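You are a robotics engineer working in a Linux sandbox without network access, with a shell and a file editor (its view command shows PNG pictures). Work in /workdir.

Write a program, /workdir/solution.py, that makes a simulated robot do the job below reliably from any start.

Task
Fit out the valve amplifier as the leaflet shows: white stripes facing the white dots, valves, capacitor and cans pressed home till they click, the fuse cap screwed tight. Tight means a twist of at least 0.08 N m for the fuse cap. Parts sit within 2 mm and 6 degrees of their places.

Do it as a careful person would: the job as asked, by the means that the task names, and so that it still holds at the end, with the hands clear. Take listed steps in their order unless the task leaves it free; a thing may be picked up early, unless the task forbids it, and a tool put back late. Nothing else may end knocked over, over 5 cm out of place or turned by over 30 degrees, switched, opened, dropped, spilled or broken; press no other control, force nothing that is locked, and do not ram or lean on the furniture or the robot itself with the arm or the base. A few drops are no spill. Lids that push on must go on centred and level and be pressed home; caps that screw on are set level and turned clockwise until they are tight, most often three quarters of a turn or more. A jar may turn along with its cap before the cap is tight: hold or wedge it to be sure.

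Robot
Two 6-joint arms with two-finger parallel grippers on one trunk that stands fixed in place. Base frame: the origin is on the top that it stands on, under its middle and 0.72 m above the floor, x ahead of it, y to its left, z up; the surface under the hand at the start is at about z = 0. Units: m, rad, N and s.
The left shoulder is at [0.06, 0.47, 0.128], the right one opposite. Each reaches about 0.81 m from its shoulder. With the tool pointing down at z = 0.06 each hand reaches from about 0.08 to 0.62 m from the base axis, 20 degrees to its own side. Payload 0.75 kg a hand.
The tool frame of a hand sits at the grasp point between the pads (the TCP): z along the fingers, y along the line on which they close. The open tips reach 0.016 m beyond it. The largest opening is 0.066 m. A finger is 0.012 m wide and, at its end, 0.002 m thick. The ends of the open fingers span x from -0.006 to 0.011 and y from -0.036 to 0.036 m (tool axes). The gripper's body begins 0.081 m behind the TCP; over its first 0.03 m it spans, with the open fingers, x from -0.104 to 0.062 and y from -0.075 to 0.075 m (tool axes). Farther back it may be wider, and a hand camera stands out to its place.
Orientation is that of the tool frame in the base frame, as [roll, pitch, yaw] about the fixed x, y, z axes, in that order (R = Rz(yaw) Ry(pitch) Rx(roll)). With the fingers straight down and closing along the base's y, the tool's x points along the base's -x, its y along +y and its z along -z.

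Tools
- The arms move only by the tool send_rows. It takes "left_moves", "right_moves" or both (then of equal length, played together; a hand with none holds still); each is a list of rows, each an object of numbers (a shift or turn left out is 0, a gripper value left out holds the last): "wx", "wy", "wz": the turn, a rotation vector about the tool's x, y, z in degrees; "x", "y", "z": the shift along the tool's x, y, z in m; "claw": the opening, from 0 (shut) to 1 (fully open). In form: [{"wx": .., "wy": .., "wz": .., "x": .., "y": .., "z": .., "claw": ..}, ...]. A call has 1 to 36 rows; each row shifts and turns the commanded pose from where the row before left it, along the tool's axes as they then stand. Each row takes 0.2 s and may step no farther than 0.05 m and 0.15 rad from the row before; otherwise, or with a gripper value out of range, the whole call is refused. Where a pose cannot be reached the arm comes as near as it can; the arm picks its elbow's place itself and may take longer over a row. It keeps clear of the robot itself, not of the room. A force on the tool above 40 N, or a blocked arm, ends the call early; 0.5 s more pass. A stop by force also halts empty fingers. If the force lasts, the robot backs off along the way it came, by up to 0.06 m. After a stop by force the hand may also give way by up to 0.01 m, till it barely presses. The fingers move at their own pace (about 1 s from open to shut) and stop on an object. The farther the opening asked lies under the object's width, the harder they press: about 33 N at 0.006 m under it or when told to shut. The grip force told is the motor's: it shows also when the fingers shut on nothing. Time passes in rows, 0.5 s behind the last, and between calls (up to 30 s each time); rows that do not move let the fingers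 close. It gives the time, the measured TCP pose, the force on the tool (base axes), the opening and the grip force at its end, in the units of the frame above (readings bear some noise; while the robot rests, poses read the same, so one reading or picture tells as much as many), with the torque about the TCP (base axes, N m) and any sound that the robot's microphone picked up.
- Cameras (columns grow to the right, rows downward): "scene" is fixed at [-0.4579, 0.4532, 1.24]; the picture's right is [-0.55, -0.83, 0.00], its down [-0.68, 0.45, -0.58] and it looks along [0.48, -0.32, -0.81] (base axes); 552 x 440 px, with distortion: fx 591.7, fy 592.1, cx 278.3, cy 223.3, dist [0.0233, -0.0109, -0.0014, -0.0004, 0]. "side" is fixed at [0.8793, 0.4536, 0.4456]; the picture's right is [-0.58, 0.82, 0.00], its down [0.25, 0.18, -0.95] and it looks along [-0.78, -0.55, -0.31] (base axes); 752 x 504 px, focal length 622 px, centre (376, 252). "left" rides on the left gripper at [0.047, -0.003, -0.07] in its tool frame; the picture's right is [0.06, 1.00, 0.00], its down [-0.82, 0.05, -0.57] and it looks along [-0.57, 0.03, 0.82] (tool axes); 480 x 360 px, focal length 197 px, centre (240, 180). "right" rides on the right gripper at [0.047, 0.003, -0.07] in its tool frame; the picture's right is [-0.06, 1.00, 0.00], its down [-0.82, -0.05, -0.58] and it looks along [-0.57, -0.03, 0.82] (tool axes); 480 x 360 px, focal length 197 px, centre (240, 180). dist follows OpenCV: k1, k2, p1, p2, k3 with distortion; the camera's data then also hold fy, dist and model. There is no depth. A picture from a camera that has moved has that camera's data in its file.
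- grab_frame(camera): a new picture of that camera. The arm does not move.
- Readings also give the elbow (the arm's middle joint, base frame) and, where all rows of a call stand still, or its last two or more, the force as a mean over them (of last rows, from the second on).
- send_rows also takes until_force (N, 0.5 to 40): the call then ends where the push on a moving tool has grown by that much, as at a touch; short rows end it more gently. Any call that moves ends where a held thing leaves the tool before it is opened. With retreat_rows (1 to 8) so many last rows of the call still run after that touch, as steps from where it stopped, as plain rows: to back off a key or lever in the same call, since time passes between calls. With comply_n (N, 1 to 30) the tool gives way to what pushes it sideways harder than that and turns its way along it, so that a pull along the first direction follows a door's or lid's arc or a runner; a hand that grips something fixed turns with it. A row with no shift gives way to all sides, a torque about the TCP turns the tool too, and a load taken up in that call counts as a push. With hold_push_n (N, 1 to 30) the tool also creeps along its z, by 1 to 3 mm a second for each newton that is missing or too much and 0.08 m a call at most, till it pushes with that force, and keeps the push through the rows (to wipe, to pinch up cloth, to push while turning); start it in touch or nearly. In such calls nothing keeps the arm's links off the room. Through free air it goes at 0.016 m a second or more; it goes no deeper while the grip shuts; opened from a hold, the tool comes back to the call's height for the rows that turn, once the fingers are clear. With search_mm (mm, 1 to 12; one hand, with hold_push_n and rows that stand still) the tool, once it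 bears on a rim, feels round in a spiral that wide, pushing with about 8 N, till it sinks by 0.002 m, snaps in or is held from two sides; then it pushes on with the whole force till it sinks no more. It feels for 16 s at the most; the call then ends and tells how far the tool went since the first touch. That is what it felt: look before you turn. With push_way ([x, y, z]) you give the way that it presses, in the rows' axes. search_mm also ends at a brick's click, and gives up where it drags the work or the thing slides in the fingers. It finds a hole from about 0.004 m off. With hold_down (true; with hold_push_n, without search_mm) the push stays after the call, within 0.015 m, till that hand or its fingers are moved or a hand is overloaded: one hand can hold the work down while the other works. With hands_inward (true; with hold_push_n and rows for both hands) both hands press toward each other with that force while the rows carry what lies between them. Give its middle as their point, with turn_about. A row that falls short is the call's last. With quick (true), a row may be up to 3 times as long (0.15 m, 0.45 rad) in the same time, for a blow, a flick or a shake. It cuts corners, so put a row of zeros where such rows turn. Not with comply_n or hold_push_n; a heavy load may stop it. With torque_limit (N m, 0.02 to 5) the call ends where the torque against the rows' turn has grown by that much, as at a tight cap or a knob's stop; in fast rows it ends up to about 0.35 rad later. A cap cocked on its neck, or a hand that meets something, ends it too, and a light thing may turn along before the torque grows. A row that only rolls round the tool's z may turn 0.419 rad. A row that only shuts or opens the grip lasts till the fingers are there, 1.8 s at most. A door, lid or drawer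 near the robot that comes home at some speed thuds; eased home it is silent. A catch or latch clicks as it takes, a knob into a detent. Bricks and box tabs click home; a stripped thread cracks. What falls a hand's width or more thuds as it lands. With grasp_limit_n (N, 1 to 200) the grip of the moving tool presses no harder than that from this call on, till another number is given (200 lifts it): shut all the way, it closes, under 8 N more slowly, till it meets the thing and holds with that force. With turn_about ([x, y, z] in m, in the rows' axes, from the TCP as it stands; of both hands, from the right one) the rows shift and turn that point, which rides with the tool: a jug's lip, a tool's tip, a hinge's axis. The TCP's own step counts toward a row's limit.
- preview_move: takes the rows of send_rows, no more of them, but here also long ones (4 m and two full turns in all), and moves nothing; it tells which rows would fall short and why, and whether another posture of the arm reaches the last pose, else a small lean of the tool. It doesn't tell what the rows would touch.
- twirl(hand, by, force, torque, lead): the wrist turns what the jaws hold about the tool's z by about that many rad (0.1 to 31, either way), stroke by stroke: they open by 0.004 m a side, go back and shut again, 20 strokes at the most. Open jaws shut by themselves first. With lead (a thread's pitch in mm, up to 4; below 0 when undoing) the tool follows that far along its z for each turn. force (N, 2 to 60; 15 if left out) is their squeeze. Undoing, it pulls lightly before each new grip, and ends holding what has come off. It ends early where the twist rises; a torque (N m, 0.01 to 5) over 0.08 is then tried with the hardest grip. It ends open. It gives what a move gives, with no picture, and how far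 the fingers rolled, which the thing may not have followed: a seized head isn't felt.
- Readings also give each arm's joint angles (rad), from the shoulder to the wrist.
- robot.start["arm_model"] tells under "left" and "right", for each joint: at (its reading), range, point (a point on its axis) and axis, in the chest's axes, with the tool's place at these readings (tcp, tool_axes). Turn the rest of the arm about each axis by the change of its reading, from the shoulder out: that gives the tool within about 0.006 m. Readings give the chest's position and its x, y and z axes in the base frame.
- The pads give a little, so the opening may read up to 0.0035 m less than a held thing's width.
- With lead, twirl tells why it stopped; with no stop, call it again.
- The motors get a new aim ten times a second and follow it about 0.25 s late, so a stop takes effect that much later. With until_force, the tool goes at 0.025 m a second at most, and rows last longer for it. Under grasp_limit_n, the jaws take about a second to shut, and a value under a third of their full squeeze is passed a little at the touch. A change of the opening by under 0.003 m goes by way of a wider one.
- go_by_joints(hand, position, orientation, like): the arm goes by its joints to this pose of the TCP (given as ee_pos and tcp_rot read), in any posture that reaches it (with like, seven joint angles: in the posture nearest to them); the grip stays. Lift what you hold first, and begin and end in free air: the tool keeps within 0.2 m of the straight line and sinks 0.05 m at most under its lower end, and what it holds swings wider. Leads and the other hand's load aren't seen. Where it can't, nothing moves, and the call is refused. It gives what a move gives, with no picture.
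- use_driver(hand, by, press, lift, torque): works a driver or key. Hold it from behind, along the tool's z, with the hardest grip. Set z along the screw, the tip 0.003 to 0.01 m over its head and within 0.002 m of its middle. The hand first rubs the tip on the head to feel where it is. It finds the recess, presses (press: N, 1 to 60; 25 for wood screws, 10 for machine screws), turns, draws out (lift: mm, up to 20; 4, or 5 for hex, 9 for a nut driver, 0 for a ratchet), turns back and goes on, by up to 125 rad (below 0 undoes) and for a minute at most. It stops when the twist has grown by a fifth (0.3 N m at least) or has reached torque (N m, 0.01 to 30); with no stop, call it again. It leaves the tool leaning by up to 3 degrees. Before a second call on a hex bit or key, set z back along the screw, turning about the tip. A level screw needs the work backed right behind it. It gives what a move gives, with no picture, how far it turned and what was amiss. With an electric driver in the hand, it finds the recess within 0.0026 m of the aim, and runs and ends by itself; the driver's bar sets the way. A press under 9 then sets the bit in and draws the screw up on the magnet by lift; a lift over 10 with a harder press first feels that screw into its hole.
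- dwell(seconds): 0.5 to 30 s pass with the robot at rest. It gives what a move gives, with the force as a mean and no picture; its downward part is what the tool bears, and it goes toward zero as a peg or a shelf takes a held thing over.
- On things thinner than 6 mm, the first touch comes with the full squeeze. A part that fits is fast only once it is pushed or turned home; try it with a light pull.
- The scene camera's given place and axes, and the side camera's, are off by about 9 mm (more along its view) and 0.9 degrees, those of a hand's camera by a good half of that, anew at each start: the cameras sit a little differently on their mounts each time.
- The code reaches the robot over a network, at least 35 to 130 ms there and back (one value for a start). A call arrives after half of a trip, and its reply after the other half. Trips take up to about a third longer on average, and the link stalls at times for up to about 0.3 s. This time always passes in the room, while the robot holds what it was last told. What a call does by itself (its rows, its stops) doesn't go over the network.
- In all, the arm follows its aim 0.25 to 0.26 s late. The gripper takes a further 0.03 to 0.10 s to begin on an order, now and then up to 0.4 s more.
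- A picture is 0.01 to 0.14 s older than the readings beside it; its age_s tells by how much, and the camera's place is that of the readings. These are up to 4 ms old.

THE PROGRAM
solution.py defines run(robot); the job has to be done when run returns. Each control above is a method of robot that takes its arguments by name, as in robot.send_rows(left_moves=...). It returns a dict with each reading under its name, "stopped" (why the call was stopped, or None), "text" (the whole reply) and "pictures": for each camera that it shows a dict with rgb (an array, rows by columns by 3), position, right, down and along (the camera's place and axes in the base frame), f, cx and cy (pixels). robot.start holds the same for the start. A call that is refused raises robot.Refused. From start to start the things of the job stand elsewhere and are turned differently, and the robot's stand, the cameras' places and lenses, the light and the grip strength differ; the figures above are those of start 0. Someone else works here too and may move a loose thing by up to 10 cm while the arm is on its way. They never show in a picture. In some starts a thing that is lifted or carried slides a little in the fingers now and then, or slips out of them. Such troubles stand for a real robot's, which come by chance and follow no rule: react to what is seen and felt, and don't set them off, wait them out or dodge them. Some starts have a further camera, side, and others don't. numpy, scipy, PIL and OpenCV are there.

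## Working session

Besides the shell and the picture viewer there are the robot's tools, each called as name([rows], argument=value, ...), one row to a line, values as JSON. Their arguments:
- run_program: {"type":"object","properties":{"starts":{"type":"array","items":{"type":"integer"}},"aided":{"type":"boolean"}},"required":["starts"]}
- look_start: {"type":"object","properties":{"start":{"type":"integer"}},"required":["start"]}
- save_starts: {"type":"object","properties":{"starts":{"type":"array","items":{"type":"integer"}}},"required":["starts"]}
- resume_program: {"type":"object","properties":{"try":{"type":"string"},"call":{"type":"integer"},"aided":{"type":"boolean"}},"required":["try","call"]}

Start 0 reads:
clock: 0.0
left_ee_pos: [0.312, 0.1651, 0.2449]
left_tcp_rot: [3.13, -0.009, 3.14]
left_wrist_force: [0.1, -0.3, 0.0]
left_torque: [-0.02, 0.03, 0.01]
left_gripper_width: 0.0658
left_grip_force: 0.0
left_joint angles: [0.88, 0.136, 0.0, 1.342, 0.0, 1.677, 0.876]
left_elbow: [0.1231, 0.3934, 0.419]
right_ee_pos: [0.2648, -0.1147, 0.2884]
right_tcp_rot: [-3.129, -0.007, -3.14]
right_wrist_force: [0.0, 0.0, 1.0]
right_torque: [0.01, 0.02, 0.02]
right_gripper_width: 0.0662
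right_grip_force: 0.0
right_joint angles: [1.049, 0.222, 0.0, 1.079, 0.0, 1.855, 1.045]
right_elbow: [0.1203, -0.3605, 0.4083]
chest position: [0.0001, 0.0002, 0.1278]
chest axes: [[1.0, 0.0, 0.0], [0.0, 1.0, 0.0], [0.0, 0.0, 1.0]]
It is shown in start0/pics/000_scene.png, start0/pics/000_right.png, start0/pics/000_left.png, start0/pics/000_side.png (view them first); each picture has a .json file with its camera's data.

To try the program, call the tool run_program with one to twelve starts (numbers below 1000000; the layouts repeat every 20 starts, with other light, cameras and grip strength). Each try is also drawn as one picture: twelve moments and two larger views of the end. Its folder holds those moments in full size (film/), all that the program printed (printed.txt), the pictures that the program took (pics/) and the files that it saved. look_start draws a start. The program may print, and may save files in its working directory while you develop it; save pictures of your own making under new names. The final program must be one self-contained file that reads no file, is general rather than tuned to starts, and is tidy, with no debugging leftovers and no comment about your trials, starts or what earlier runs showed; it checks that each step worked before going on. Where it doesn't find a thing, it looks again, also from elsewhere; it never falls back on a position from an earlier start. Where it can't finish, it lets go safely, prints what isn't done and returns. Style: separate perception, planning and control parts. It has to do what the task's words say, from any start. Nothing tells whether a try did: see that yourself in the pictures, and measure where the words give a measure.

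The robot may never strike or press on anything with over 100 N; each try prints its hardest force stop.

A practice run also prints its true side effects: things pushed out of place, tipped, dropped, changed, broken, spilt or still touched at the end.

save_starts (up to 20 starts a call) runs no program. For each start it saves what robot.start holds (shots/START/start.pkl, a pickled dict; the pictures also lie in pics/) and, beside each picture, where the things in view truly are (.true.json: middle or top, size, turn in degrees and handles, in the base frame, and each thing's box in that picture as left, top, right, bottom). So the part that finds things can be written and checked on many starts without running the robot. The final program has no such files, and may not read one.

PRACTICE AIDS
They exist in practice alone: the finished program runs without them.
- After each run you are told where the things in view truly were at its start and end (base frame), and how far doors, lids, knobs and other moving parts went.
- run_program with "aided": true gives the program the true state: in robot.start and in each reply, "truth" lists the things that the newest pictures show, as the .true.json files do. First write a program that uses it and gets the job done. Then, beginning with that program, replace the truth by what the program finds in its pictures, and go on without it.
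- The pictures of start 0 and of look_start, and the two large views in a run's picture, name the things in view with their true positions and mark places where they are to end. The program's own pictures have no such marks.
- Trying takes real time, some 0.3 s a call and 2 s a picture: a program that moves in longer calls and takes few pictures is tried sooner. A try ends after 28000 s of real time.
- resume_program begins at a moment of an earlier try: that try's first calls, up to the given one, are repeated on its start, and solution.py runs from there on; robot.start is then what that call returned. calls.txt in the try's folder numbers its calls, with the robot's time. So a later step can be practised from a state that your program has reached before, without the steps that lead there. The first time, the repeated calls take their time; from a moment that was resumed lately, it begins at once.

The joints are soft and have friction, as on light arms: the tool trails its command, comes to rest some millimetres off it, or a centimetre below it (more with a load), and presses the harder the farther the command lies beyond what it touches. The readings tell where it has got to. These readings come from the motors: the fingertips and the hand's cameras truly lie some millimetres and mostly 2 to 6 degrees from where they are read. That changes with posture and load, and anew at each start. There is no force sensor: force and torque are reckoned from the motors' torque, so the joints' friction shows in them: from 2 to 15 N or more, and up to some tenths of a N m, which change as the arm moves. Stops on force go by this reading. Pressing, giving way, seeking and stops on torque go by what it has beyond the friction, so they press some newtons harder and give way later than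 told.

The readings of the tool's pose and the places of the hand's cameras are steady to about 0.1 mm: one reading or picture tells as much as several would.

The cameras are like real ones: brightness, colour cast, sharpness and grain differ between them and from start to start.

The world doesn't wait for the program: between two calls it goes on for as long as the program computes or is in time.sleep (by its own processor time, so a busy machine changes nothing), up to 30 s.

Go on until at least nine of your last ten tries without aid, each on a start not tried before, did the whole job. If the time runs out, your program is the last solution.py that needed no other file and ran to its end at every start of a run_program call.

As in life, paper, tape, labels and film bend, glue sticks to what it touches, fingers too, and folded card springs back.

```bash
cd /workdir; ls -laR . | head -60; nproc; free -g; python3 -c "import numpy, scipy, cv2, PIL; print(numpy.__version__, scipy.__version__, cv2.__version__, PIL.__version__)"; pip list 2>/dev/null
```

```text
.:
total 16
drwxr-xr-x  4 agent agent 4096 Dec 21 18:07 .
drwxr-xr-x 22 root  root  4096 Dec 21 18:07 ..
drwxr-xr-x  2 agent agent 4096 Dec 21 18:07 pics
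drwxr-xr-x  3 agent agent 4096 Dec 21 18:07 start0

./pics:
total 8
drwxr-xr-x 2 agent agent 4096 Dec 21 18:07 .
drwxr-xr-x 4 agent agent 4096 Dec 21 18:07 ..

./start0:
total 12
drwxr-xr-x 3 agent agent 4096 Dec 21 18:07 .
drwxr-xr-x 4 agent agent 4096 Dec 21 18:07 ..
drwxr-xr-x 2 agent agent 4096 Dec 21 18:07 pics

./start0/pics:
total 1280
drwxr-xr-x 2 agent agent   4096 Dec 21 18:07 .
drwxr-xr-x 3 agent agent   4096 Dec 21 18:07 ..
-rw-r--r-- 1 agent agent    198 Jan  1  1970 000_left.json
-rw-r--r-- 1 agent agent 214293 Jan  1  1970 000_left.png
-rw-r--r-- 1 agent agent    200 Jan  1  1970 000_right.json
-rw-r--r-- 1 agent agent 221684 Jan  1  1970 000_right.png
-rw-r--r-- 1 agent agent    277 Jan  1  1970 000_scene.json
-rw-r--r-- 1 agent agent 336344 Jan  1  1970 000_scene.png
-rw-r--r-- 1 agent agent    197 Jan  1  1970 000_side.json
-rw-r--r-- 1 agent agent 503694 Jan  1  1970 000_side.png
2
               total        used        free      shared  buff/cache   available
Mem:               3           0           3           0           0           3
Swap:              0           0           0
2.3.5 1.16.1 4.12.0 12.3.0
```

View /workdir/start0/pics/000_scene.png

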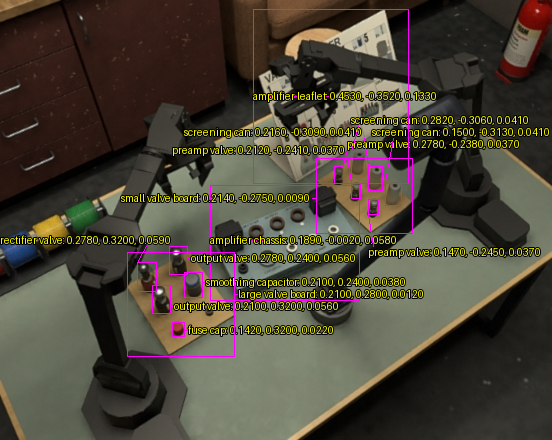

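View /workdir/start0/pics/000_right.png

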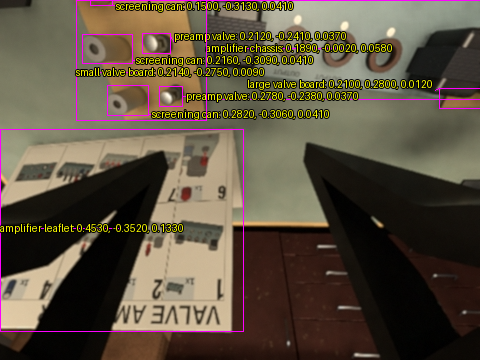

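View /workdir/start0/pics/000_left.png

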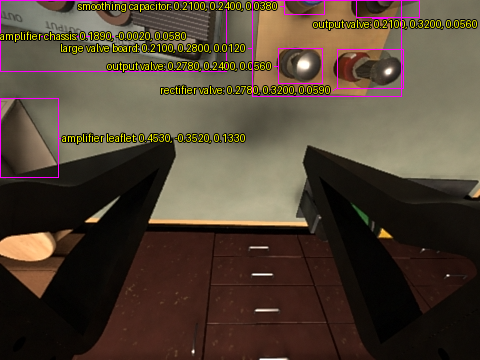

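View /workdir/start0/pics/000_side.png

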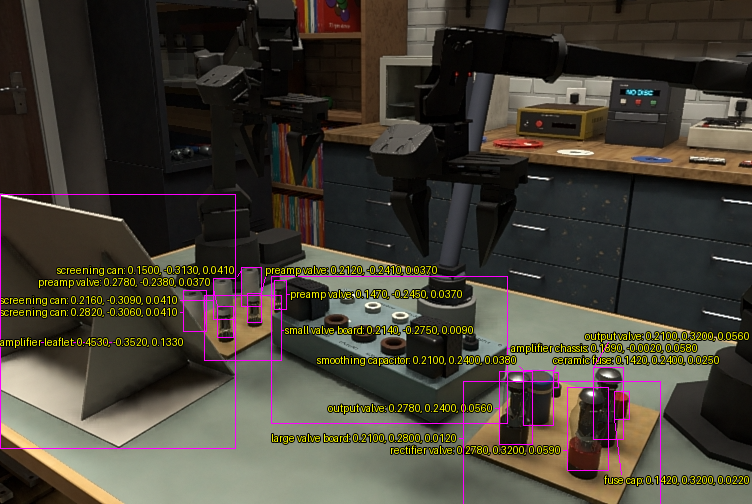

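save_starts(starts=[0,1,2,3,4,5,6,7,8,9,10,11,12,13,14,15,16,17,18,19])

```text
shots/0: start.pkl, pics/000_scene.true.json, pics/000_right.true.json, pics/000_left.true.json, pics/000_side.true.json
shots/1: start.pkl, pics/000_scene.true.json, pics/000_right.true.json, pics/000_left.true.json, pics/000_side.true.json
shots/2: start.pkl, pics/000_scene.true.json, pics/000_right.true.json, pics/000_left.true.json, pics/000_side.true.json
shots/3: start.pkl, pics/000_scene.true.json, pics/000_right.true.json, pics/000_left.true.json, pics/000_side.true.json
shots/4: start.pkl, pics/000_scene.true.json, pics/000_right.true.json, pics/000_left.true.json, pics/000_side.true.json
shots/5: start.pkl, pics/000_scene.true.json, pics/000_right.true.json, pics/000_left.true.json, pics/000_side.true.json
shots/6: start.pkl, pics/000_scene.true.json, pics/000_right.true.json, pics/000_left.true.json, pics/000_side.true.json
shots/7: start.pkl, pics/000_scene.true.json, pics/000_right.true.json, pics/000_left.true.json, pics/000_side.true.json
shots/8: start.pkl, pics/000_scene.true.json, pics/000_right.true.json, pics/000_left.true.json, pics/000_side.true.json
shots/9: start.pkl, pics/000_scene.true.json, pics/000_right.true.json, pics/000_left.true.json, pics/000_side.true.json
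shots/10: start.pkl, pics/000_scene.true.json, pics/000_right.true.json, pics/000_left.true.json, pics/000_side.true.json
shots/11: start.pkl, pics/000_scene.true.json, pics/000_right.true.json, pics/000_left.true.json, pics/000_side.true.json
shots/12: start.pkl, pics/000_scene.true.json, pics/000_right.true.json, pics/000_left.true.json, pics/000_side.true.json
shots/13: start.pkl, pics/000_scene.true.json, pics/000_right.true.json, pics/000_left.true.json, pics/000_side.true.json
shots/14: start.pkl, pics/000_scene.true.json, pics/000_right.true.json, pics/000_left.true.json, pics/000_side.true.json
shots/15: start.pkl, pics/000_scene.true.json, pics/000_right.true.json, pics/000_left.true.json, pics/000_side.true.json
shots/16: start.pkl, pics/000_scene.true.json, pics/000_right.true.json, pics/000_left.true.json, pics/000_side.true.json
shots/17: start.pkl, pics/000_scene.true.json, pics/000_right.true.json, pics/000_left.true.json, pics/000_side.true.json
shots/18: start.pkl, pics/000_scene.true.json, pics/000_right.true.json, pics/000_left.true.json, pics/000_side.true.json
shots/19: start.pkl, pics/000_scene.true.json, pics/000_right.true.json, pics/000_left.true.json, pics/000_side.true.json
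```

```bash
cd /workdir; cat start0/pics/*.json; ls -R shots | head -40
```

```text
{"position": [0.2653, 0.1617, 0.3145], "right": [-0.0575, 0.9983, 0.0126], "down": [0.8229, 0.0402, 0.5669], "along": [0.5653, 0.0429, -0.8237], "f": 197.2, "cx": 240.0, "cy": 180.0, "age_s": 0.114}{"position": [0.2193, -0.1108, 0.3589], "right": [0.0567, 0.9983, -0.0122], "down": [0.8214, -0.0397, 0.569], "along": [0.5676, -0.0422, -0.8223], "f": 197.2, "cx": 240.0, "cy": 180.0, "age_s": 0.105}{"position": [-0.4579, 0.4532, 1.24], "right": [-0.5546, -0.8321, 0.0], "down": [-0.6775, 0.4515, -0.5807], "along": [0.4832, -0.322, -0.8141], "f": 591.7, "cx": 278.3, "cy": 223.3, "fy": 592.1, "dist": [0.0233, -0.0109, -0.0014, -0.0004, 0], "model": "radial", "age_s": 0.086}{"position": [0.8793, 0.4536, 0.4456], "right": [-0.5754, 0.8179, 0.0], "down": [0.2544, 0.179, -0.9504], "along": [-0.7773, -0.5468, -0.3111], "f": 622.2, "cx": 376.0, "cy": 252.0, "age_s": 0.108}shots:
0
1
10
11
12
13
14
15
16
17
18
19
2
3
4
5
6
7
8
9

shots/0:
pics
start.pkl

shots/0/pics:
000_left.json
000_left.png
000_left.true.json
000_right.json
000_right.png
000_right.true.json
000_scene.json
000_scene.png
000_scene.true.json
000_side.json
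000_side.png
000_side.true.json
```

```bash
cd /workdir; cat shots/0/pics/000_scene.true.json; echo; python3 -c "
import pickle, numpy as np
s=pickle.load(open('shots/0/start.pkl','rb'))
for k,v in s.items():
    if k=='pictures':
        for c,p in v.items(): print(c,{a:(b.shape if a=='rgb' else b) for a,b in p.items()})
    else: print(k,':',v)
"
```

```text
{"time_s": 0.0, "things": [{"name": "amplifier chassis", "centre": [0.189, -0.002, 0.058], "size": [0.32, 0.16, 0.116], "yaw": -98.0, "tilt": 0, "foot_top_z": [0.0, 0.116], "box": [210, 185, 359, 300]}, {"name": "ceramic fuse", "centre": [0.142, 0.24, 0.025], "size": [0.006, 0.006, 0.032], "yaw": -90.0, "tilt": 0, "foot_top_z": [0.009, 0.041]}, {"name": "rectifier valve", "centre": [0.278, 0.32, 0.059], "size": [0.039, 0.039, 0.098], "yaw": -50.0, "tilt": 0, "foot_top_z": [0.01, 0.108], "box": [137, 262, 156, 291]}, {"name": "output valve", "centre": [0.278, 0.24, 0.056], "size": [0.033, 0.033, 0.091], "yaw": -145.0, "tilt": 0, "foot_top_z": [0.01, 0.101], "box": [169, 246, 187, 274]}, {"name": "output valve", "centre": [0.21, 0.32, 0.056], "size": [0.033, 0.033, 0.091], "yaw": -65.0, "tilt": 0, "foot_top_z": [0.01, 0.101], "box": [152, 285, 170, 313]}, {"name": "smoothing capacitor", "centre": [0.21, 0.24, 0.038], "size": [0.035, 0.035, 0.058], "yaw": -90.0, "tilt": 0, "foot_top_z": [0.009, 0.067], "box": [184, 272, 202, 297]}, {"name": "fuse cap", "centre": [0.142, 0.32, 0.022], "size": [0.025, 0.025, 0.026], "yaw": -90.0, "tilt": 0, "foot_top_z": [0.009, 0.035], "box": [172, 322, 184, 336]}, {"name": "preamp valve", "centre": [0.147, -0.245, 0.037], "size": [0.021, 0.021, 0.053], "yaw": -87.0, "tilt": 0, "foot_top_z": [0.01, 0.063], "box": [368, 199, 378, 214]}, {"name": "preamp valve", "centre": [0.212, -0.241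, 0.037], "size": [0.021, 0.021, 0.053], "yaw": -87.0, "tilt": 0, "foot_top_z": [0.01, 0.063], "box": [351, 183, 360, 198]}, {"name": "preamp valve", "centre": [0.278, -0.238, 0.037], "size": [0.021, 0.021, 0.053], "yaw": -87.0, "tilt": 0, "foot_top_z": [0.01, 0.063], "box": [334, 166, 343, 183]}, {"name": "screening can", "centre": [0.15, -0.313, 0.041], "size": [0.031, 0.031, 0.063], "yaw": -87.0, "tilt": 0, "foot_top_z": [0.009, 0.072], "box": [385, 181, 401, 205]}, {"name": "screening can", "centre": [0.216, -0.309, 0.041], "size": [0.031, 0.031, 0.063], "yaw": -87.0, "tilt": 0, "foot_top_z": [0.009, 0.072], "box": [368, 166, 382, 190]}, {"name": "screening can", "centre": [0.282, -0.306, 0.041], "size": [0.031, 0.031, 0.063], "yaw": -87.0, "tilt": 0, "foot_top_z": [0.009, 0.072], "box": [351, 151, 365, 175]}, {"name": "large valve board", "centre": [0.21, 0.28, 0.012], "size": [0.17, 0.21, 0.023], "yaw": -90.0, "tilt": 0, "foot_top_z": [0.0, 0.023], "box": [127, 252, 234, 356]}, {"name": "small valve board", "centre": [0.214, -0.275, 0.009], "size": [0.15, 0.21, 0.017], "yaw": -87.0, "tilt": 0, "foot_top_z": [0.0, 0.017], "box": [316, 158, 412, 233]}, {"name": "amplifier leaflet", "centre": [0.453, -0.352, 0.133], "size": [0.42, 0.193, 0.265], "yaw": -86.0, "tilt": 0, "foot_top_z": [0.0, 0.265], "box": [253, 9, 408, 183]}]}
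stopped : None
text : clock: 0.0
left_ee_pos: [0.312, 0.1651, 0.2449]
left_tcp_rot: [3.13, -0.009, 3.14]
left_wrist_force: [0.1, -0.3, 0.0]
left_torque: [-0.02, 0.03, 0.01]
left_gripper_width: 0.0658
left_grip_force: 0.0
left_joint angles: [0.88, 0.136, 0.0, 1.342, 0.0, 1.677, 0.876]
left_elbow: [0.1231, 0.3934, 0.419]
right_ee_pos: [0.2648, -0.1147, 0.2884]
right_tcp_rot: [-3.129, -0.007, -3.14]
right_wrist_force: [0.0, 0.0, 1.0]
right_torque: [0.01, 0.02, 0.02]
right_gripper_width: 0.0662
right_grip_force: 0.0
right_joint angles: [1.049, 0.222, 0.0, 1.079, 0.0, 1.855, 1.045]
right_elbow: [0.1203, -0.3605, 0.4083]
chest position: [0.0001, 0.0002, 0.1278]
chest axes: [[1.0, 0.0, 0.0], [0.0, 1.0, 0.0], [0.0, 0.0, 1.0]]
clock : 0.0
left_ee_pos : [0.312, 0.1651, 0.2449]
left_tcp_rot : [3.13, -0.009, 3.14]
left_wrist_force : [0.1, -0.3, 0.0]
left_torque : [-0.02, 0.03, 0.01]
left_gripper_width : 0.0658
left_grip_force : 0.0
left_joint angles : [0.88, 0.136, 0.0, 1.342, 0.0, 1.677, 0.876]
left_elbow : [0.1231, 0.3934, 0.419]
right_ee_pos : [0.2648, -0.1147, 0.2884]
right_tcp_rot : [-3.129, -0.007, -3.14]
right_wrist_force : [0.0, 0.0, 1.0]
right_torque : [0.01, 0.02, 0.02]
right_gripper_width : 0.0662
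right_grip_force : 0.0
right_joint angles : [1.049, 0.222, 0.0, 1.079, 0.0, 1.855, 1.045]
right_elbow : [0.1203, -0.3605, 0.4083]
chest position : [0.0001, 0.0002, 0.1278]
chest axes : [[1.0, 0.0, 0.0], [0.0, 1.0, 0.0], [0.0, 0.0, 1.0]]
scene {'position': array([-0.4579,  0.4532,  1.24  ]), 'right': array([-0.5546, -0.8321,  0.    ]), 'down': array([-0.6775,  0.4515, -0.5807]), 'along': array([ 0.4832, -0.322 , -0.8141]), 'f': 591.7, 'cx': 278.3, 'cy': 223.3, 'fy': 592.1, 'dist': array([ 0.0233, -0.0109, -0.0014, -0.0004,  0.    ]), 'model': 'radial', 'age_s': 0.086, 'rgb': (440, 552, 3)}
right {'position': array([ 0.2193, -0.1108,  0.3589]), 'right': array([ 0.0567,  0.9983, -0.0122]), 'down': array([ 0.8214, -0.0397,  0.569 ]), 'along': array([ 0.5676, -0.0422, -0.8223]), 'f': 197.2, 'cx': 240.0, 'cy': 180.0, 'age_s': 0.105, 'rgb': (360, 480, 3)}
left {'position': array([0.2653, 0.1617, 0.3145]), 'right': array([-0.0575,  0.9983,  0.0126]), 'down': array([0.8229, 0.0402, 0.5669]), 'along': array([ 0.5653,  0.0429, -0.8237]), 'f': 197.2, 'cx': 240.0, 'cy': 180.0, 'age_s': 0.114, 'rgb': (360, 480, 3)}
side {'position': array([0.8793, 0.4536, 0.4456]), 'right': array([-0.5754,  0.8179,  0.    ]), 'down': array([ 0.2544,  0.179 , -0.9504]), 'along': array([-0.7773, -0.5468, -0.3111]), 'f': 622.2, 'cx': 376.0, 'cy': 252.0, 'age_s': 0.108, 'rgb': (504, 752, 3)}
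arm_model : {'left': {'at': [0.87982, 0.13631, 0.0, 1.34286, 0.00052, 1.67796, 0.87668], 'range': [[-3.05433, 3.05433], [-1.81514, 1.22173], [0.0, 0.0], [0.03491, 3.10669], [-3.05433, 3.05433], [-1.8326, 2.19911], [-3.05433, 3.05433]], 'point': [[0.06, 0.47, -0.048], [0.06, 0.47, 0.0], [0.06, 0.47, 0.0], [0.1236, 0.3931, 0.2892], [0.2505, 0.2396, 0.3075], [0.3139, 0.1629, 0.3166], [0.3129, 0.1641, 0.2119]], 'axis': [[0.0, 0.0, -1.0], [0.7706, 0.6373, 0.0], [0.0, 0.0, 0.0], [0.7706, 0.6373, 0.0], [-0.6346, 0.7674, -0.0916], [0.7707, 0.6372, -0.0005], [0.0102, -0.0116, 0.9999]], 'slides': [False, False, False, False, False, False, False], 'tcp': [0.312, 0.1652, 0.1169], 'tool_axes': [[-1.0, 0.0024, 0.0095], [0.0025, 0.9999, 0.0115], [-0.0094, 0.0116, -0.9999]]}, 'right': {'at': [1.04807, 0.22078, 0.0, 1.07896, 0.00052, 1.85581, 1.04475], 'range': [[-3.05433, 3.05433], [-1.81514, 1.22173], [0.0, 0.0], [0.03491, 3.10669], [-3.05433, 3.05433], [-1.8326, 2.19911], [-3.05433, 3.05433]], 'point': [[0.06, -0.47, -0.048], [0.06, -0.47, 0.0], [0.06, -0.47, 0.0], [0.1218, -0.3627, 0.2797], [0.218, -0.1957, 0.3332], [0.2661, -0.1123, 0.36], [0.2653, -0.1135, 0.2553]], 'axis': [[0.0, 0.0, 1.0], [-0.8665, 0.4992, 0.0], [0.0, 0.0, 0.0], [-0.8665, 0.4992, 0.0], [0.481, 0.8349, 0.2677], [-0.8665, 0.4991, 0.0005], [-0.0074, -0.0119, -0.9999]], 'slides': [False, False, False, False, False, False, False], 'tcp': [0.2647, -0.1146, 0.1603], 'tool_axes': [[-1.0, -0.0026, 0.0066], [-0.0027, 0.9999, -0.0119], [-0.0066, -0.0119, -0.9999]]}}
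```

```bash
cd /workdir; mkdir -p v; python3 -c "
import cv2
for c in ['scene','side','left','right']:
    im=cv2.imread(f'shots/0/pics/000_{c}.png'); cv2.imwrite(f'v/{c}.png',cv2.resize(im,None,fx=2.5 if c!='side' else 2,fy=2.5 if c!='side' else 2,interpolation=cv2.INTER_CUBIC))
"
```

```text
(no output)
```

View /workdir/v/scene.png

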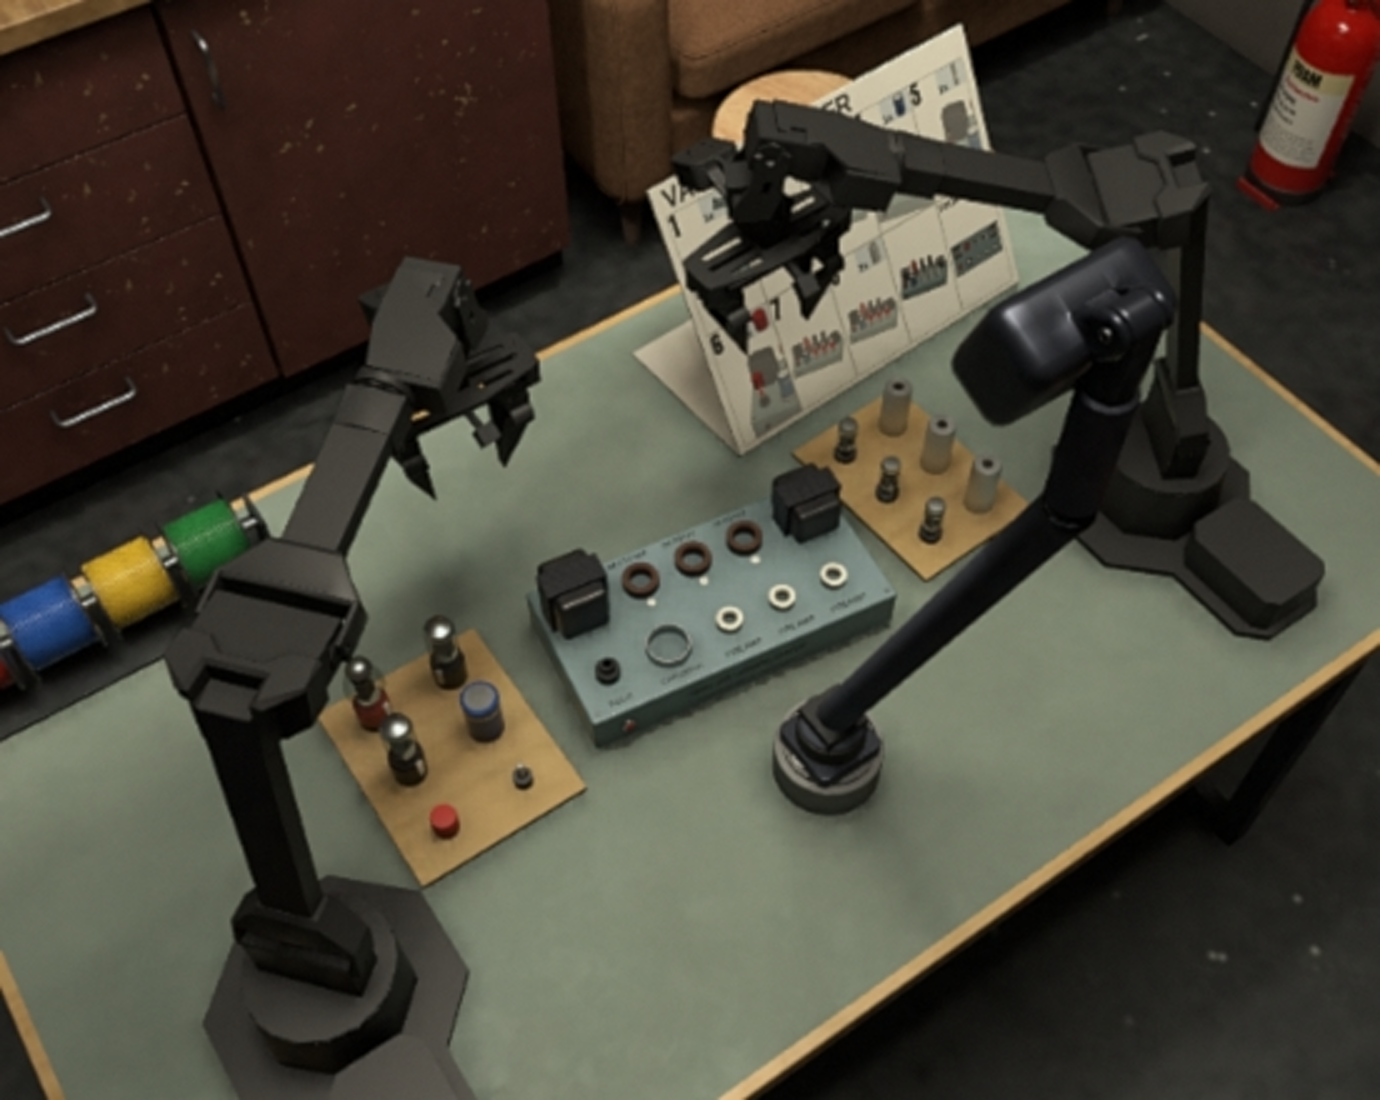

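View /workdir/v/side.png

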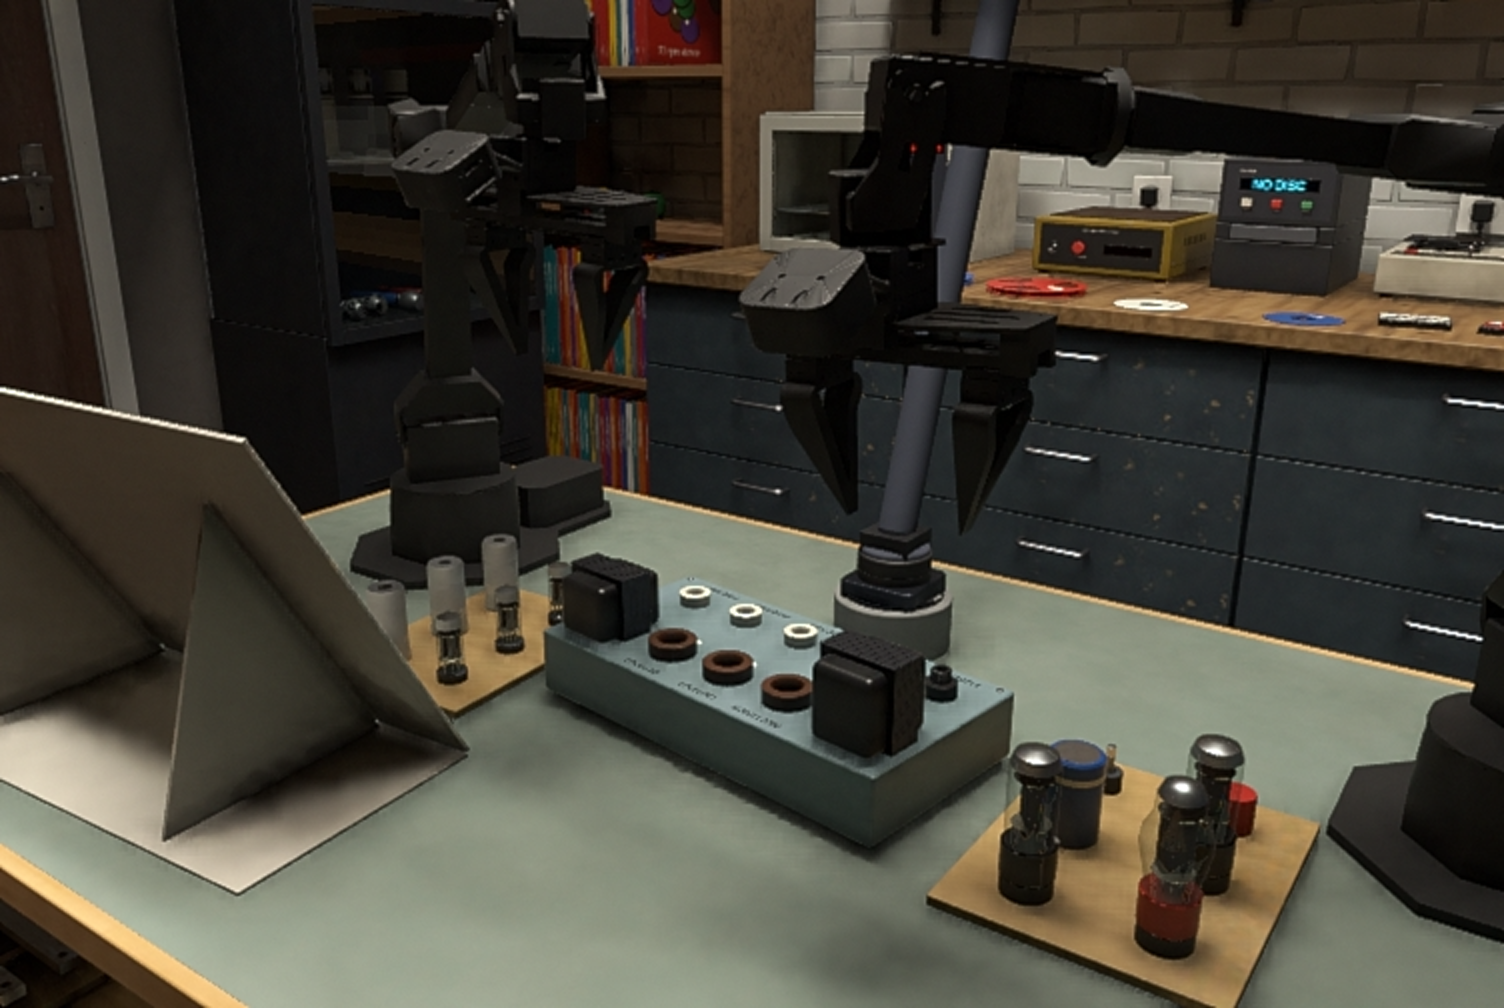

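```bash
cd /workdir; python3 -c "
import cv2, numpy as np
for k in range(2):
    ims=[cv2.imread(f'shots/{i}/pics/000_scene.png') for i in range(k*10,k*10+10)]
    print([im.shape for im in ims])
    ims=[cv2.resize(im,(552,440)) for im in ims]+[np.zeros((440,552,3),np.uint8)]*2
    cv2.imwrite(f'v/m{k}.png',np.vstack([np.hstack(ims[j*4:j*4+4]) for j in range(3)]))
"
python3 - <<'E'
import json,glob,pickle
for i in range(20):
    T={}
    for f in glob.glob(f'/workdir/shots/{i}/pics/*.true.json'):
        for t in json.load(open(f))['things']:
            T[(t['name'],tuple(t['centre']))]=t
    s=pickle.load(open(f'/workdir/shots/{i}/start.pkl','rb'))
    print(i, list(s['pictures']), s['left_ee_pos'], s['right_ee_pos'], s['pictures']['scene']['position'], s['chest position'])
    for k in sorted(T):
        if i<3 or 'board' in k[0] or 'amplifier' in k[0]: print('    ',k[0],k[1],T[k]['size'],T[k]['yaw'])
E
```

```text
[(440, 552, 3), (440, 552, 3), (440, 552, 3), (440, 552, 3), (440, 552, 3), (440, 552, 3), (440, 552, 3), (440, 552, 3), (440, 552, 3), (440, 552, 3)]
[(440, 552, 3), (440, 552, 3), (440, 552, 3), (440, 552, 3), (440, 552, 3), (440, 552, 3), (440, 552, 3), (440, 552, 3), (440, 552, 3), (440, 552, 3)]
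0 ['scene', 'right', 'left', 'side'] [0.312, 0.1651, 0.2449] [0.2648, -0.1147, 0.2884] [-0.4579  0.4532  1.24  ] [0.0001, 0.0002, 0.1278]
     amplifier chassis (0.189, -0.002, 0.058) [0.32, 0.16, 0.116] -98.0
     amplifier leaflet (0.453, -0.352, 0.133) [0.42, 0.193, 0.265] -86.0
     ceramic fuse (0.142, 0.24, 0.025) [0.006, 0.006, 0.032] -90.0
     fuse cap (0.142, 0.32, 0.022) [0.025, 0.025, 0.026] -90.0
     large valve board (0.21, 0.28, 0.012) [0.17, 0.21, 0.023] -90.0
     output valve (0.21, 0.32, 0.056) [0.033, 0.033, 0.091] -65.0
     output valve (0.278, 0.24, 0.056) [0.033, 0.033, 0.091] -145.0
     preamp valve (0.147, -0.245, 0.037) [0.021, 0.021, 0.053] -87.0
     preamp valve (0.212, -0.241, 0.037) [0.021, 0.021, 0.053] -87.0
     preamp valve (0.278, -0.238, 0.037) [0.021, 0.021, 0.053] -87.0
     rectifier valve (0.278, 0.32, 0.059) [0.039, 0.039, 0.098] -50.0
     screening can (0.15, -0.313, 0.041) [0.031, 0.031, 0.063] -87.0
     screening can (0.216, -0.309, 0.041) [0.031, 0.031, 0.063] -87.0
     screening can (0.282, -0.306, 0.041) [0.031, 0.031, 0.063] -87.0
     small valve board (0.214, -0.275, 0.009) [0.15, 0.21, 0.017] -87.0
     smoothing capacitor (0.21, 0.24, 0.038) [0.035, 0.035, 0.058] -90.0
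1 ['scene', 'right', 'left', 'side'] [0.3311, 0.1218, 0.2443] [0.3156, -0.1577, 0.2857] [-0.3949  0.3576  0.8562] [-0.0002, -0.0001, 0.128]
     amplifier chassis (0.193, 0.006, 0.058) [0.32, 0.16, 0.116] -81.0
     amplifier leaflet (0.499, -0.418, 0.133) [0.42, 0.193, 0.265] -85.0
     ceramic fuse (0.186, 0.253, 0.025) [0.006, 0.006, 0.032] -93.0
     fuse cap (0.19, 0.333, 0.022) [0.025, 0.025, 0.026] -93.0
     large valve board (0.256, 0.29, 0.012) [0.17, 0.21, 0.023] -93.0
     output valve (0.258, 0.33, 0.056) [0.033, 0.033, 0.091] -68.0
     output valve (0.321, 0.246, 0.056) [0.033, 0.033, 0.091] -148.0
     preamp valve (0.196, -0.24, 0.037) [0.021, 0.021, 0.053] -93.0
     preamp valve (0.262, -0.244, 0.037) [0.021, 0.021, 0.053] -93.0
     preamp valve (0.328, -0.247, 0.037) [0.021, 0.021, 0.053] -93.0
     rectifier valve (0.325, 0.326, 0.059) [0.039, 0.039, 0.098] -53.0
     screening can (0.192, -0.308, 0.041) [0.031, 0.031, 0.063] -93.0
     screening can (0.258, -0.312, 0.041) [0.031, 0.031, 0.063] -93.0
     screening can (0.324, -0.315, 0.041) [0.031, 0.031, 0.063] -93.0
     small valve board (0.26, -0.278, 0.009) [0.15, 0.21, 0.017] -93.0
     smoothing capacitor (0.254, 0.25, 0.038) [0.035, 0.035, 0.058] -93.0
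2 ['scene', 'right', 'left', 'side'] [0.3959, 0.4694, 0.2608] [0.3358, -0.3565, 0.267] [-0.335   0.3933  0.9959] [0.0001, -0.0, 0.1279]
     amplifier chassis (0.242, -0.094, 0.058) [0.32, 0.16, 0.116] -96.0
     amplifier leaflet (0.509, -0.442, 0.133) [0.42, 0.193, 0.265] -85.0
     ceramic fuse (0.183, 0.137, 0.025) [0.006, 0.006, 0.032] -90.0
     fuse cap (0.184, 0.217, 0.022) [0.025, 0.025, 0.026] -90.0
     output valve (0.252, 0.216, 0.056) [0.033, 0.033, 0.091] -65.0
     output valve (0.319, 0.136, 0.056) [0.033, 0.033, 0.091] -145.0
     preamp valve (0.196, -0.343, 0.037) [0.021, 0.021, 0.053] -86.0
     preamp valve (0.261, -0.338, 0.037) [0.021, 0.021, 0.053] -86.0
     preamp valve (0.327, -0.333, 0.037) [0.021, 0.021, 0.053] -86.0
     rectifier valve (0.32, 0.216, 0.059) [0.039, 0.039, 0.098] -50.0
     screening can (0.201, -0.411, 0.041) [0.031, 0.031, 0.063] -86.0
     screening can (0.266, -0.406, 0.041) [0.031, 0.031, 0.063] -86.0
     screening can (0.332, -0.401, 0.041) [0.031, 0.031, 0.063] -86.0
     small valve board (0.264, -0.372, 0.009) [0.15, 0.21, 0.017] -86.0
     smoothing capacitor (0.251, 0.136, 0.038) [0.035, 0.035, 0.058] -90.0
     tall diffuser block (0.316, 0.536, -0.123) [0.04, 0.04, 0.105] -86.0
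3 ['scene', 'right', 'left', 'side'] [0.3257, 0.1359, 0.2444] [0.333, -0.116, 0.2445] [-0.3359  0.5718  0.6946] [0.0002, -0.0001, 0.1281]
     amplifier chassis (0.172, -0.006, 0.058) [0.32, 0.16, 0.116] -81.0
     large valve board (0.248, 0.29, 0.012) [0.17, 0.21, 0.023] -94.0
     small valve board (0.26, -0.27, 0.009) [0.15, 0.21, 0.017] -90.0
4 ['scene', 'right', 'left', 'side'] [0.3443, 0.076, 0.2433] [0.3109, -0.1666, 0.2453] [-0.2423 -0.9304  1.107 ] [-0.0001, -0.0001, 0.128]
     amplifier chassis (0.241, -0.053, 0.058) [0.32, 0.16, 0.116] -101.0
     amplifier leaflet (0.569, -0.421, 0.133) [0.42, 0.193, 0.265] -95.0
     large valve board (0.317, 0.24, 0.012) [0.17, 0.21, 0.023] -95.0
     small valve board (0.318, -0.319, 0.009) [0.15, 0.21, 0.017] -91.0
5 ['scene', 'right', 'left', 'side'] [0.2874, 0.0259, 0.243] [0.333, -0.3384, 0.3221] [-0.3317  0.3978  0.7653] [-0.0002, -0.0001, 0.1281]
     amplifier chassis (0.238, -0.092, 0.058) [0.32, 0.16, 0.116] -92.0
     amplifier leaflet (0.519, -0.45, 0.133) [0.42, 0.193, 0.265] -87.0
     large valve board (0.26, 0.18, 0.012) [0.17, 0.21, 0.023] -90.0
     small valve board (0.27, -0.387, 0.009) [0.15, 0.21, 0.017] -100.0
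6 ['scene', 'right', 'left', 'side'] [0.3191, 0.1518, 0.2693] [0.337, -0.1056, 0.2438] [-0.3694  0.5691  0.6907] [-0.0, -0.0001, 0.128]
     amplifier chassis (0.256, 0.002, 0.058) [0.32, 0.16, 0.116] -81.0
     amplifier leaflet (0.487, -0.461, 0.133) [0.42, 0.193, 0.265] -88.0
     large valve board (0.247, 0.285, 0.012) [0.17, 0.21, 0.023] -87.0
     small valve board (0.26, -0.27, 0.009) [0.15, 0.21, 0.017] -90.0
7 ['scene', 'right', 'left', 'side'] [0.2691, 0.1044, 0.2934] [0.3276, -0.1309, 0.2441] [-0.0929 -1.0447  1.1383] [0.0002, 0.0, 0.1282]
     amplifier chassis (0.176, -0.003, 0.058) [0.32, 0.16, 0.116] -82.0
     amplifier leaflet (0.53, -0.437, 0.133) [0.42, 0.193, 0.265] -89.0
     large valve board (0.263, 0.279, 0.012) [0.17, 0.21, 0.023] -92.0
     small valve board (0.27, -0.275, 0.009) [0.15, 0.21, 0.017] -91.0
8 ['scene', 'right', 'left', 'side'] [0.3261, 0.1348, 0.272] [0.3159, -0.1569, 0.2449] [-0.2432  0.356   0.9676] [0.0001, -0.0, 0.128]
     amplifier chassis (0.193, 0.007, 0.058) [0.32, 0.16, 0.116] -100.0
     amplifier leaflet (0.483, -0.453, 0.133) [0.42, 0.193, 0.265] -89.0
     large valve board (0.259, 0.29, 0.012) [0.17, 0.21, 0.023] -95.0
     small valve board (0.26, -0.27, 0.009) [0.15, 0.21, 0.017] -90.0
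9 ['scene', 'right', 'left', 'side'] [0.3438, 0.0793, 0.2435] [0.3063, -0.1752, 0.2451] [-0.2681  0.4423  0.8176] [0.0, 0.0001, 0.1279]
     amplifier chassis (0.19, -0.046, 0.058) [0.32, 0.16, 0.116] -85.0
     amplifier leaflet (0.514, -0.428, 0.133) [0.42, 0.193, 0.265] -92.0
     large valve board (0.26, 0.23, 0.012) [0.17, 0.21, 0.023] -90.0
     small valve board (0.277, -0.334, 0.009) [0.15, 0.21, 0.017] -92.0
10 ['scene', 'right', 'left', 'side'] [0.3396, 0.0938, 0.2442] [0.2938, -0.1956, 0.2872] [-0.2757  0.5067  0.7519] [0.0, 0.0, 0.1281]
     amplifier chassis (0.234, -0.059, 0.058) [0.32, 0.16, 0.116] -95.0
     amplifier leaflet (0.501, -0.387, 0.133) [0.42, 0.193, 0.265] -92.0
     large valve board (0.256, 0.241, 0.012) [0.17, 0.21, 0.023] -106.0
     small valve board (0.26, -0.32, 0.009) [0.15, 0.21, 0.017] -90.0
11 ['scene', 'right', 'left', 'side'] [0.3324, 0.1174, 0.2438] [0.3168, -0.1542, 0.2654] [-0.2302 -1.1426  0.9703] [0.0001, -0.0002, 0.1279]
     amplifier chassis (0.256, -0.002, 0.058) [0.32, 0.16, 0.116] -85.0
     amplifier leaflet (0.499, -0.456, 0.133) [0.42, 0.193, 0.265] -92.0
     large valve board (0.26, 0.289, 0.012) [0.17, 0.21, 0.023] -94.0
     small valve board (0.263, -0.288, 0.009) [0.15, 0.21, 0.017] -99.0
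12 ['scene', 'right', 'left', 'side'] [0.3337, 0.1139, 0.2438] [0.3242, -0.1394, 0.245] [-0.319   0.5586  0.7036] [0.0002, -0.0, 0.128]
     amplifier chassis (0.228, 0.01, 0.058) [0.32, 0.16, 0.116] -89.0
     amplifier leaflet (0.532, -0.437, 0.133) [0.42, 0.193, 0.265] -88.0
     large valve board (0.267, 0.279, 0.012) [0.17, 0.21, 0.023] -93.0
     small valve board (0.263, -0.287, 0.009) [0.15, 0.21, 0.017] -96.0
13 ['scene', 'right', 'left', 'side'] [0.2688, 0.1046, 0.2891] [0.3329, -0.1167, 0.2435] [-0.0269 -0.7846  0.9409] [0.0001, -0.0001, 0.128]
     amplifier chassis (0.19, 0.007, 0.058) [0.32, 0.16, 0.116] -84.0
     amplifier leaflet (0.501, -0.46, 0.133) [0.42, 0.193, 0.265] -86.0
     large valve board (0.243, 0.29, 0.012) [0.17, 0.21, 0.023] -90.0
     small valve board (0.258, -0.279, 0.009) [0.15, 0.21, 0.017] -96.0
14 ['scene', 'right', 'left', 'side'] [0.3185, 0.1524, 0.2813] [0.336, -0.1076, 0.2437] [-0.3411  0.4133  0.8524] [0.0, -0.0001, 0.1278]
     amplifier chassis (0.234, -0.012, 0.058) [0.32, 0.16, 0.116] -87.0
     amplifier leaflet (0.501, -0.425, 0.133) [0.42, 0.193, 0.265] -87.0
     large valve board (0.248, 0.282, 0.012) [0.17, 0.21, 0.023] -97.0
     small valve board (0.265, -0.271, 0.009) [0.15, 0.21, 0.017] -90.0
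15 ['scene', 'right', 'left', 'side'] [0.286, 0.0339, 0.2436] [0.3797, -0.3974, 0.2778] [ 0.0092 -0.8261  0.8664] [0.0, -0.0001, 0.1279]
     amplifier chassis (0.227, -0.082, 0.058) [0.32, 0.16, 0.116] -89.0
     amplifier leaflet (0.53, -0.445, 0.133) [0.42, 0.193, 0.265] -92.0
     large valve board (0.255, 0.189, 0.012) [0.17, 0.21, 0.023] -90.0
     small valve board (0.264, -0.384, 0.009) [0.15, 0.21, 0.017] -109.0
16 ['scene', 'right', 'left', 'side'] [0.2686, 0.1057, 0.2881] [0.335, -0.1114, 0.2436] [-0.3737  0.5477  0.7016] [-0.0, -0.0001, 0.128]
     amplifier chassis (0.219, 0.008, 0.058) [0.32, 0.16, 0.116] -99.0
     amplifier leaflet (0.499, -0.389, 0.133) [0.42, 0.193, 0.265] -90.0
     large valve board (0.258, 0.294, 0.012) [0.17, 0.21, 0.023] -87.0
     small valve board (0.265, -0.29, 0.009) [0.15, 0.21, 0.017] -101.0
17 ['scene', 'right', 'left', 'side'] [0.3234, 0.1413, 0.2446] [0.3348, -0.1113, 0.2442] [-0.3115  0.5178  0.7879] [0.0, -0.0001, 0.1281]
     amplifier chassis (0.17, 0.004, 0.058) [0.32, 0.16, 0.116] -80.0
     amplifier leaflet (0.499, -0.424, 0.133) [0.42, 0.193, 0.265] -89.0
     large valve board (0.26, 0.28, 0.012) [0.17, 0.21, 0.023] -90.0
     small valve board (0.269, -0.272, 0.009) [0.15, 0.21, 0.017] -88.0
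18 ['scene', 'right', 'left', 'side'] [0.3276, 0.1314, 0.2689] [0.3224, -0.1427, 0.2828] [-0.3882 -0.638   0.7372] [0.0001, -0.0001, 0.1281]
     amplifier chassis (0.242, 0.005, 0.058) [0.32, 0.16, 0.116] -98.0
     amplifier leaflet (0.509, -0.394, 0.133) [0.42, 0.193, 0.265] -96.0
     large valve board (0.26, 0.28, 0.012) [0.17, 0.21, 0.023] -90.0
     small valve board (0.26, -0.27, 0.009) [0.15, 0.21, 0.017] -90.0
19 ['scene', 'right', 'left', 'side'] [0.3118, 0.1655, 0.2444] [0.3148, -0.1575, 0.2449] [-0.2498  0.5208  0.8   ] [0.0001, 0.0001, 0.128]
     amplifier chassis (0.21, 0.0, 0.058) [0.32, 0.16, 0.116] -105.0
     amplifier leaflet (0.503, -0.401, 0.133) [0.42, 0.193, 0.265] -95.0
     large valve board (0.256, 0.28, 0.012) [0.17, 0.21, 0.023] -91.0
     small valve board (0.26, -0.27, 0.009) [0.15, 0.21, 0.017] -90.0
```

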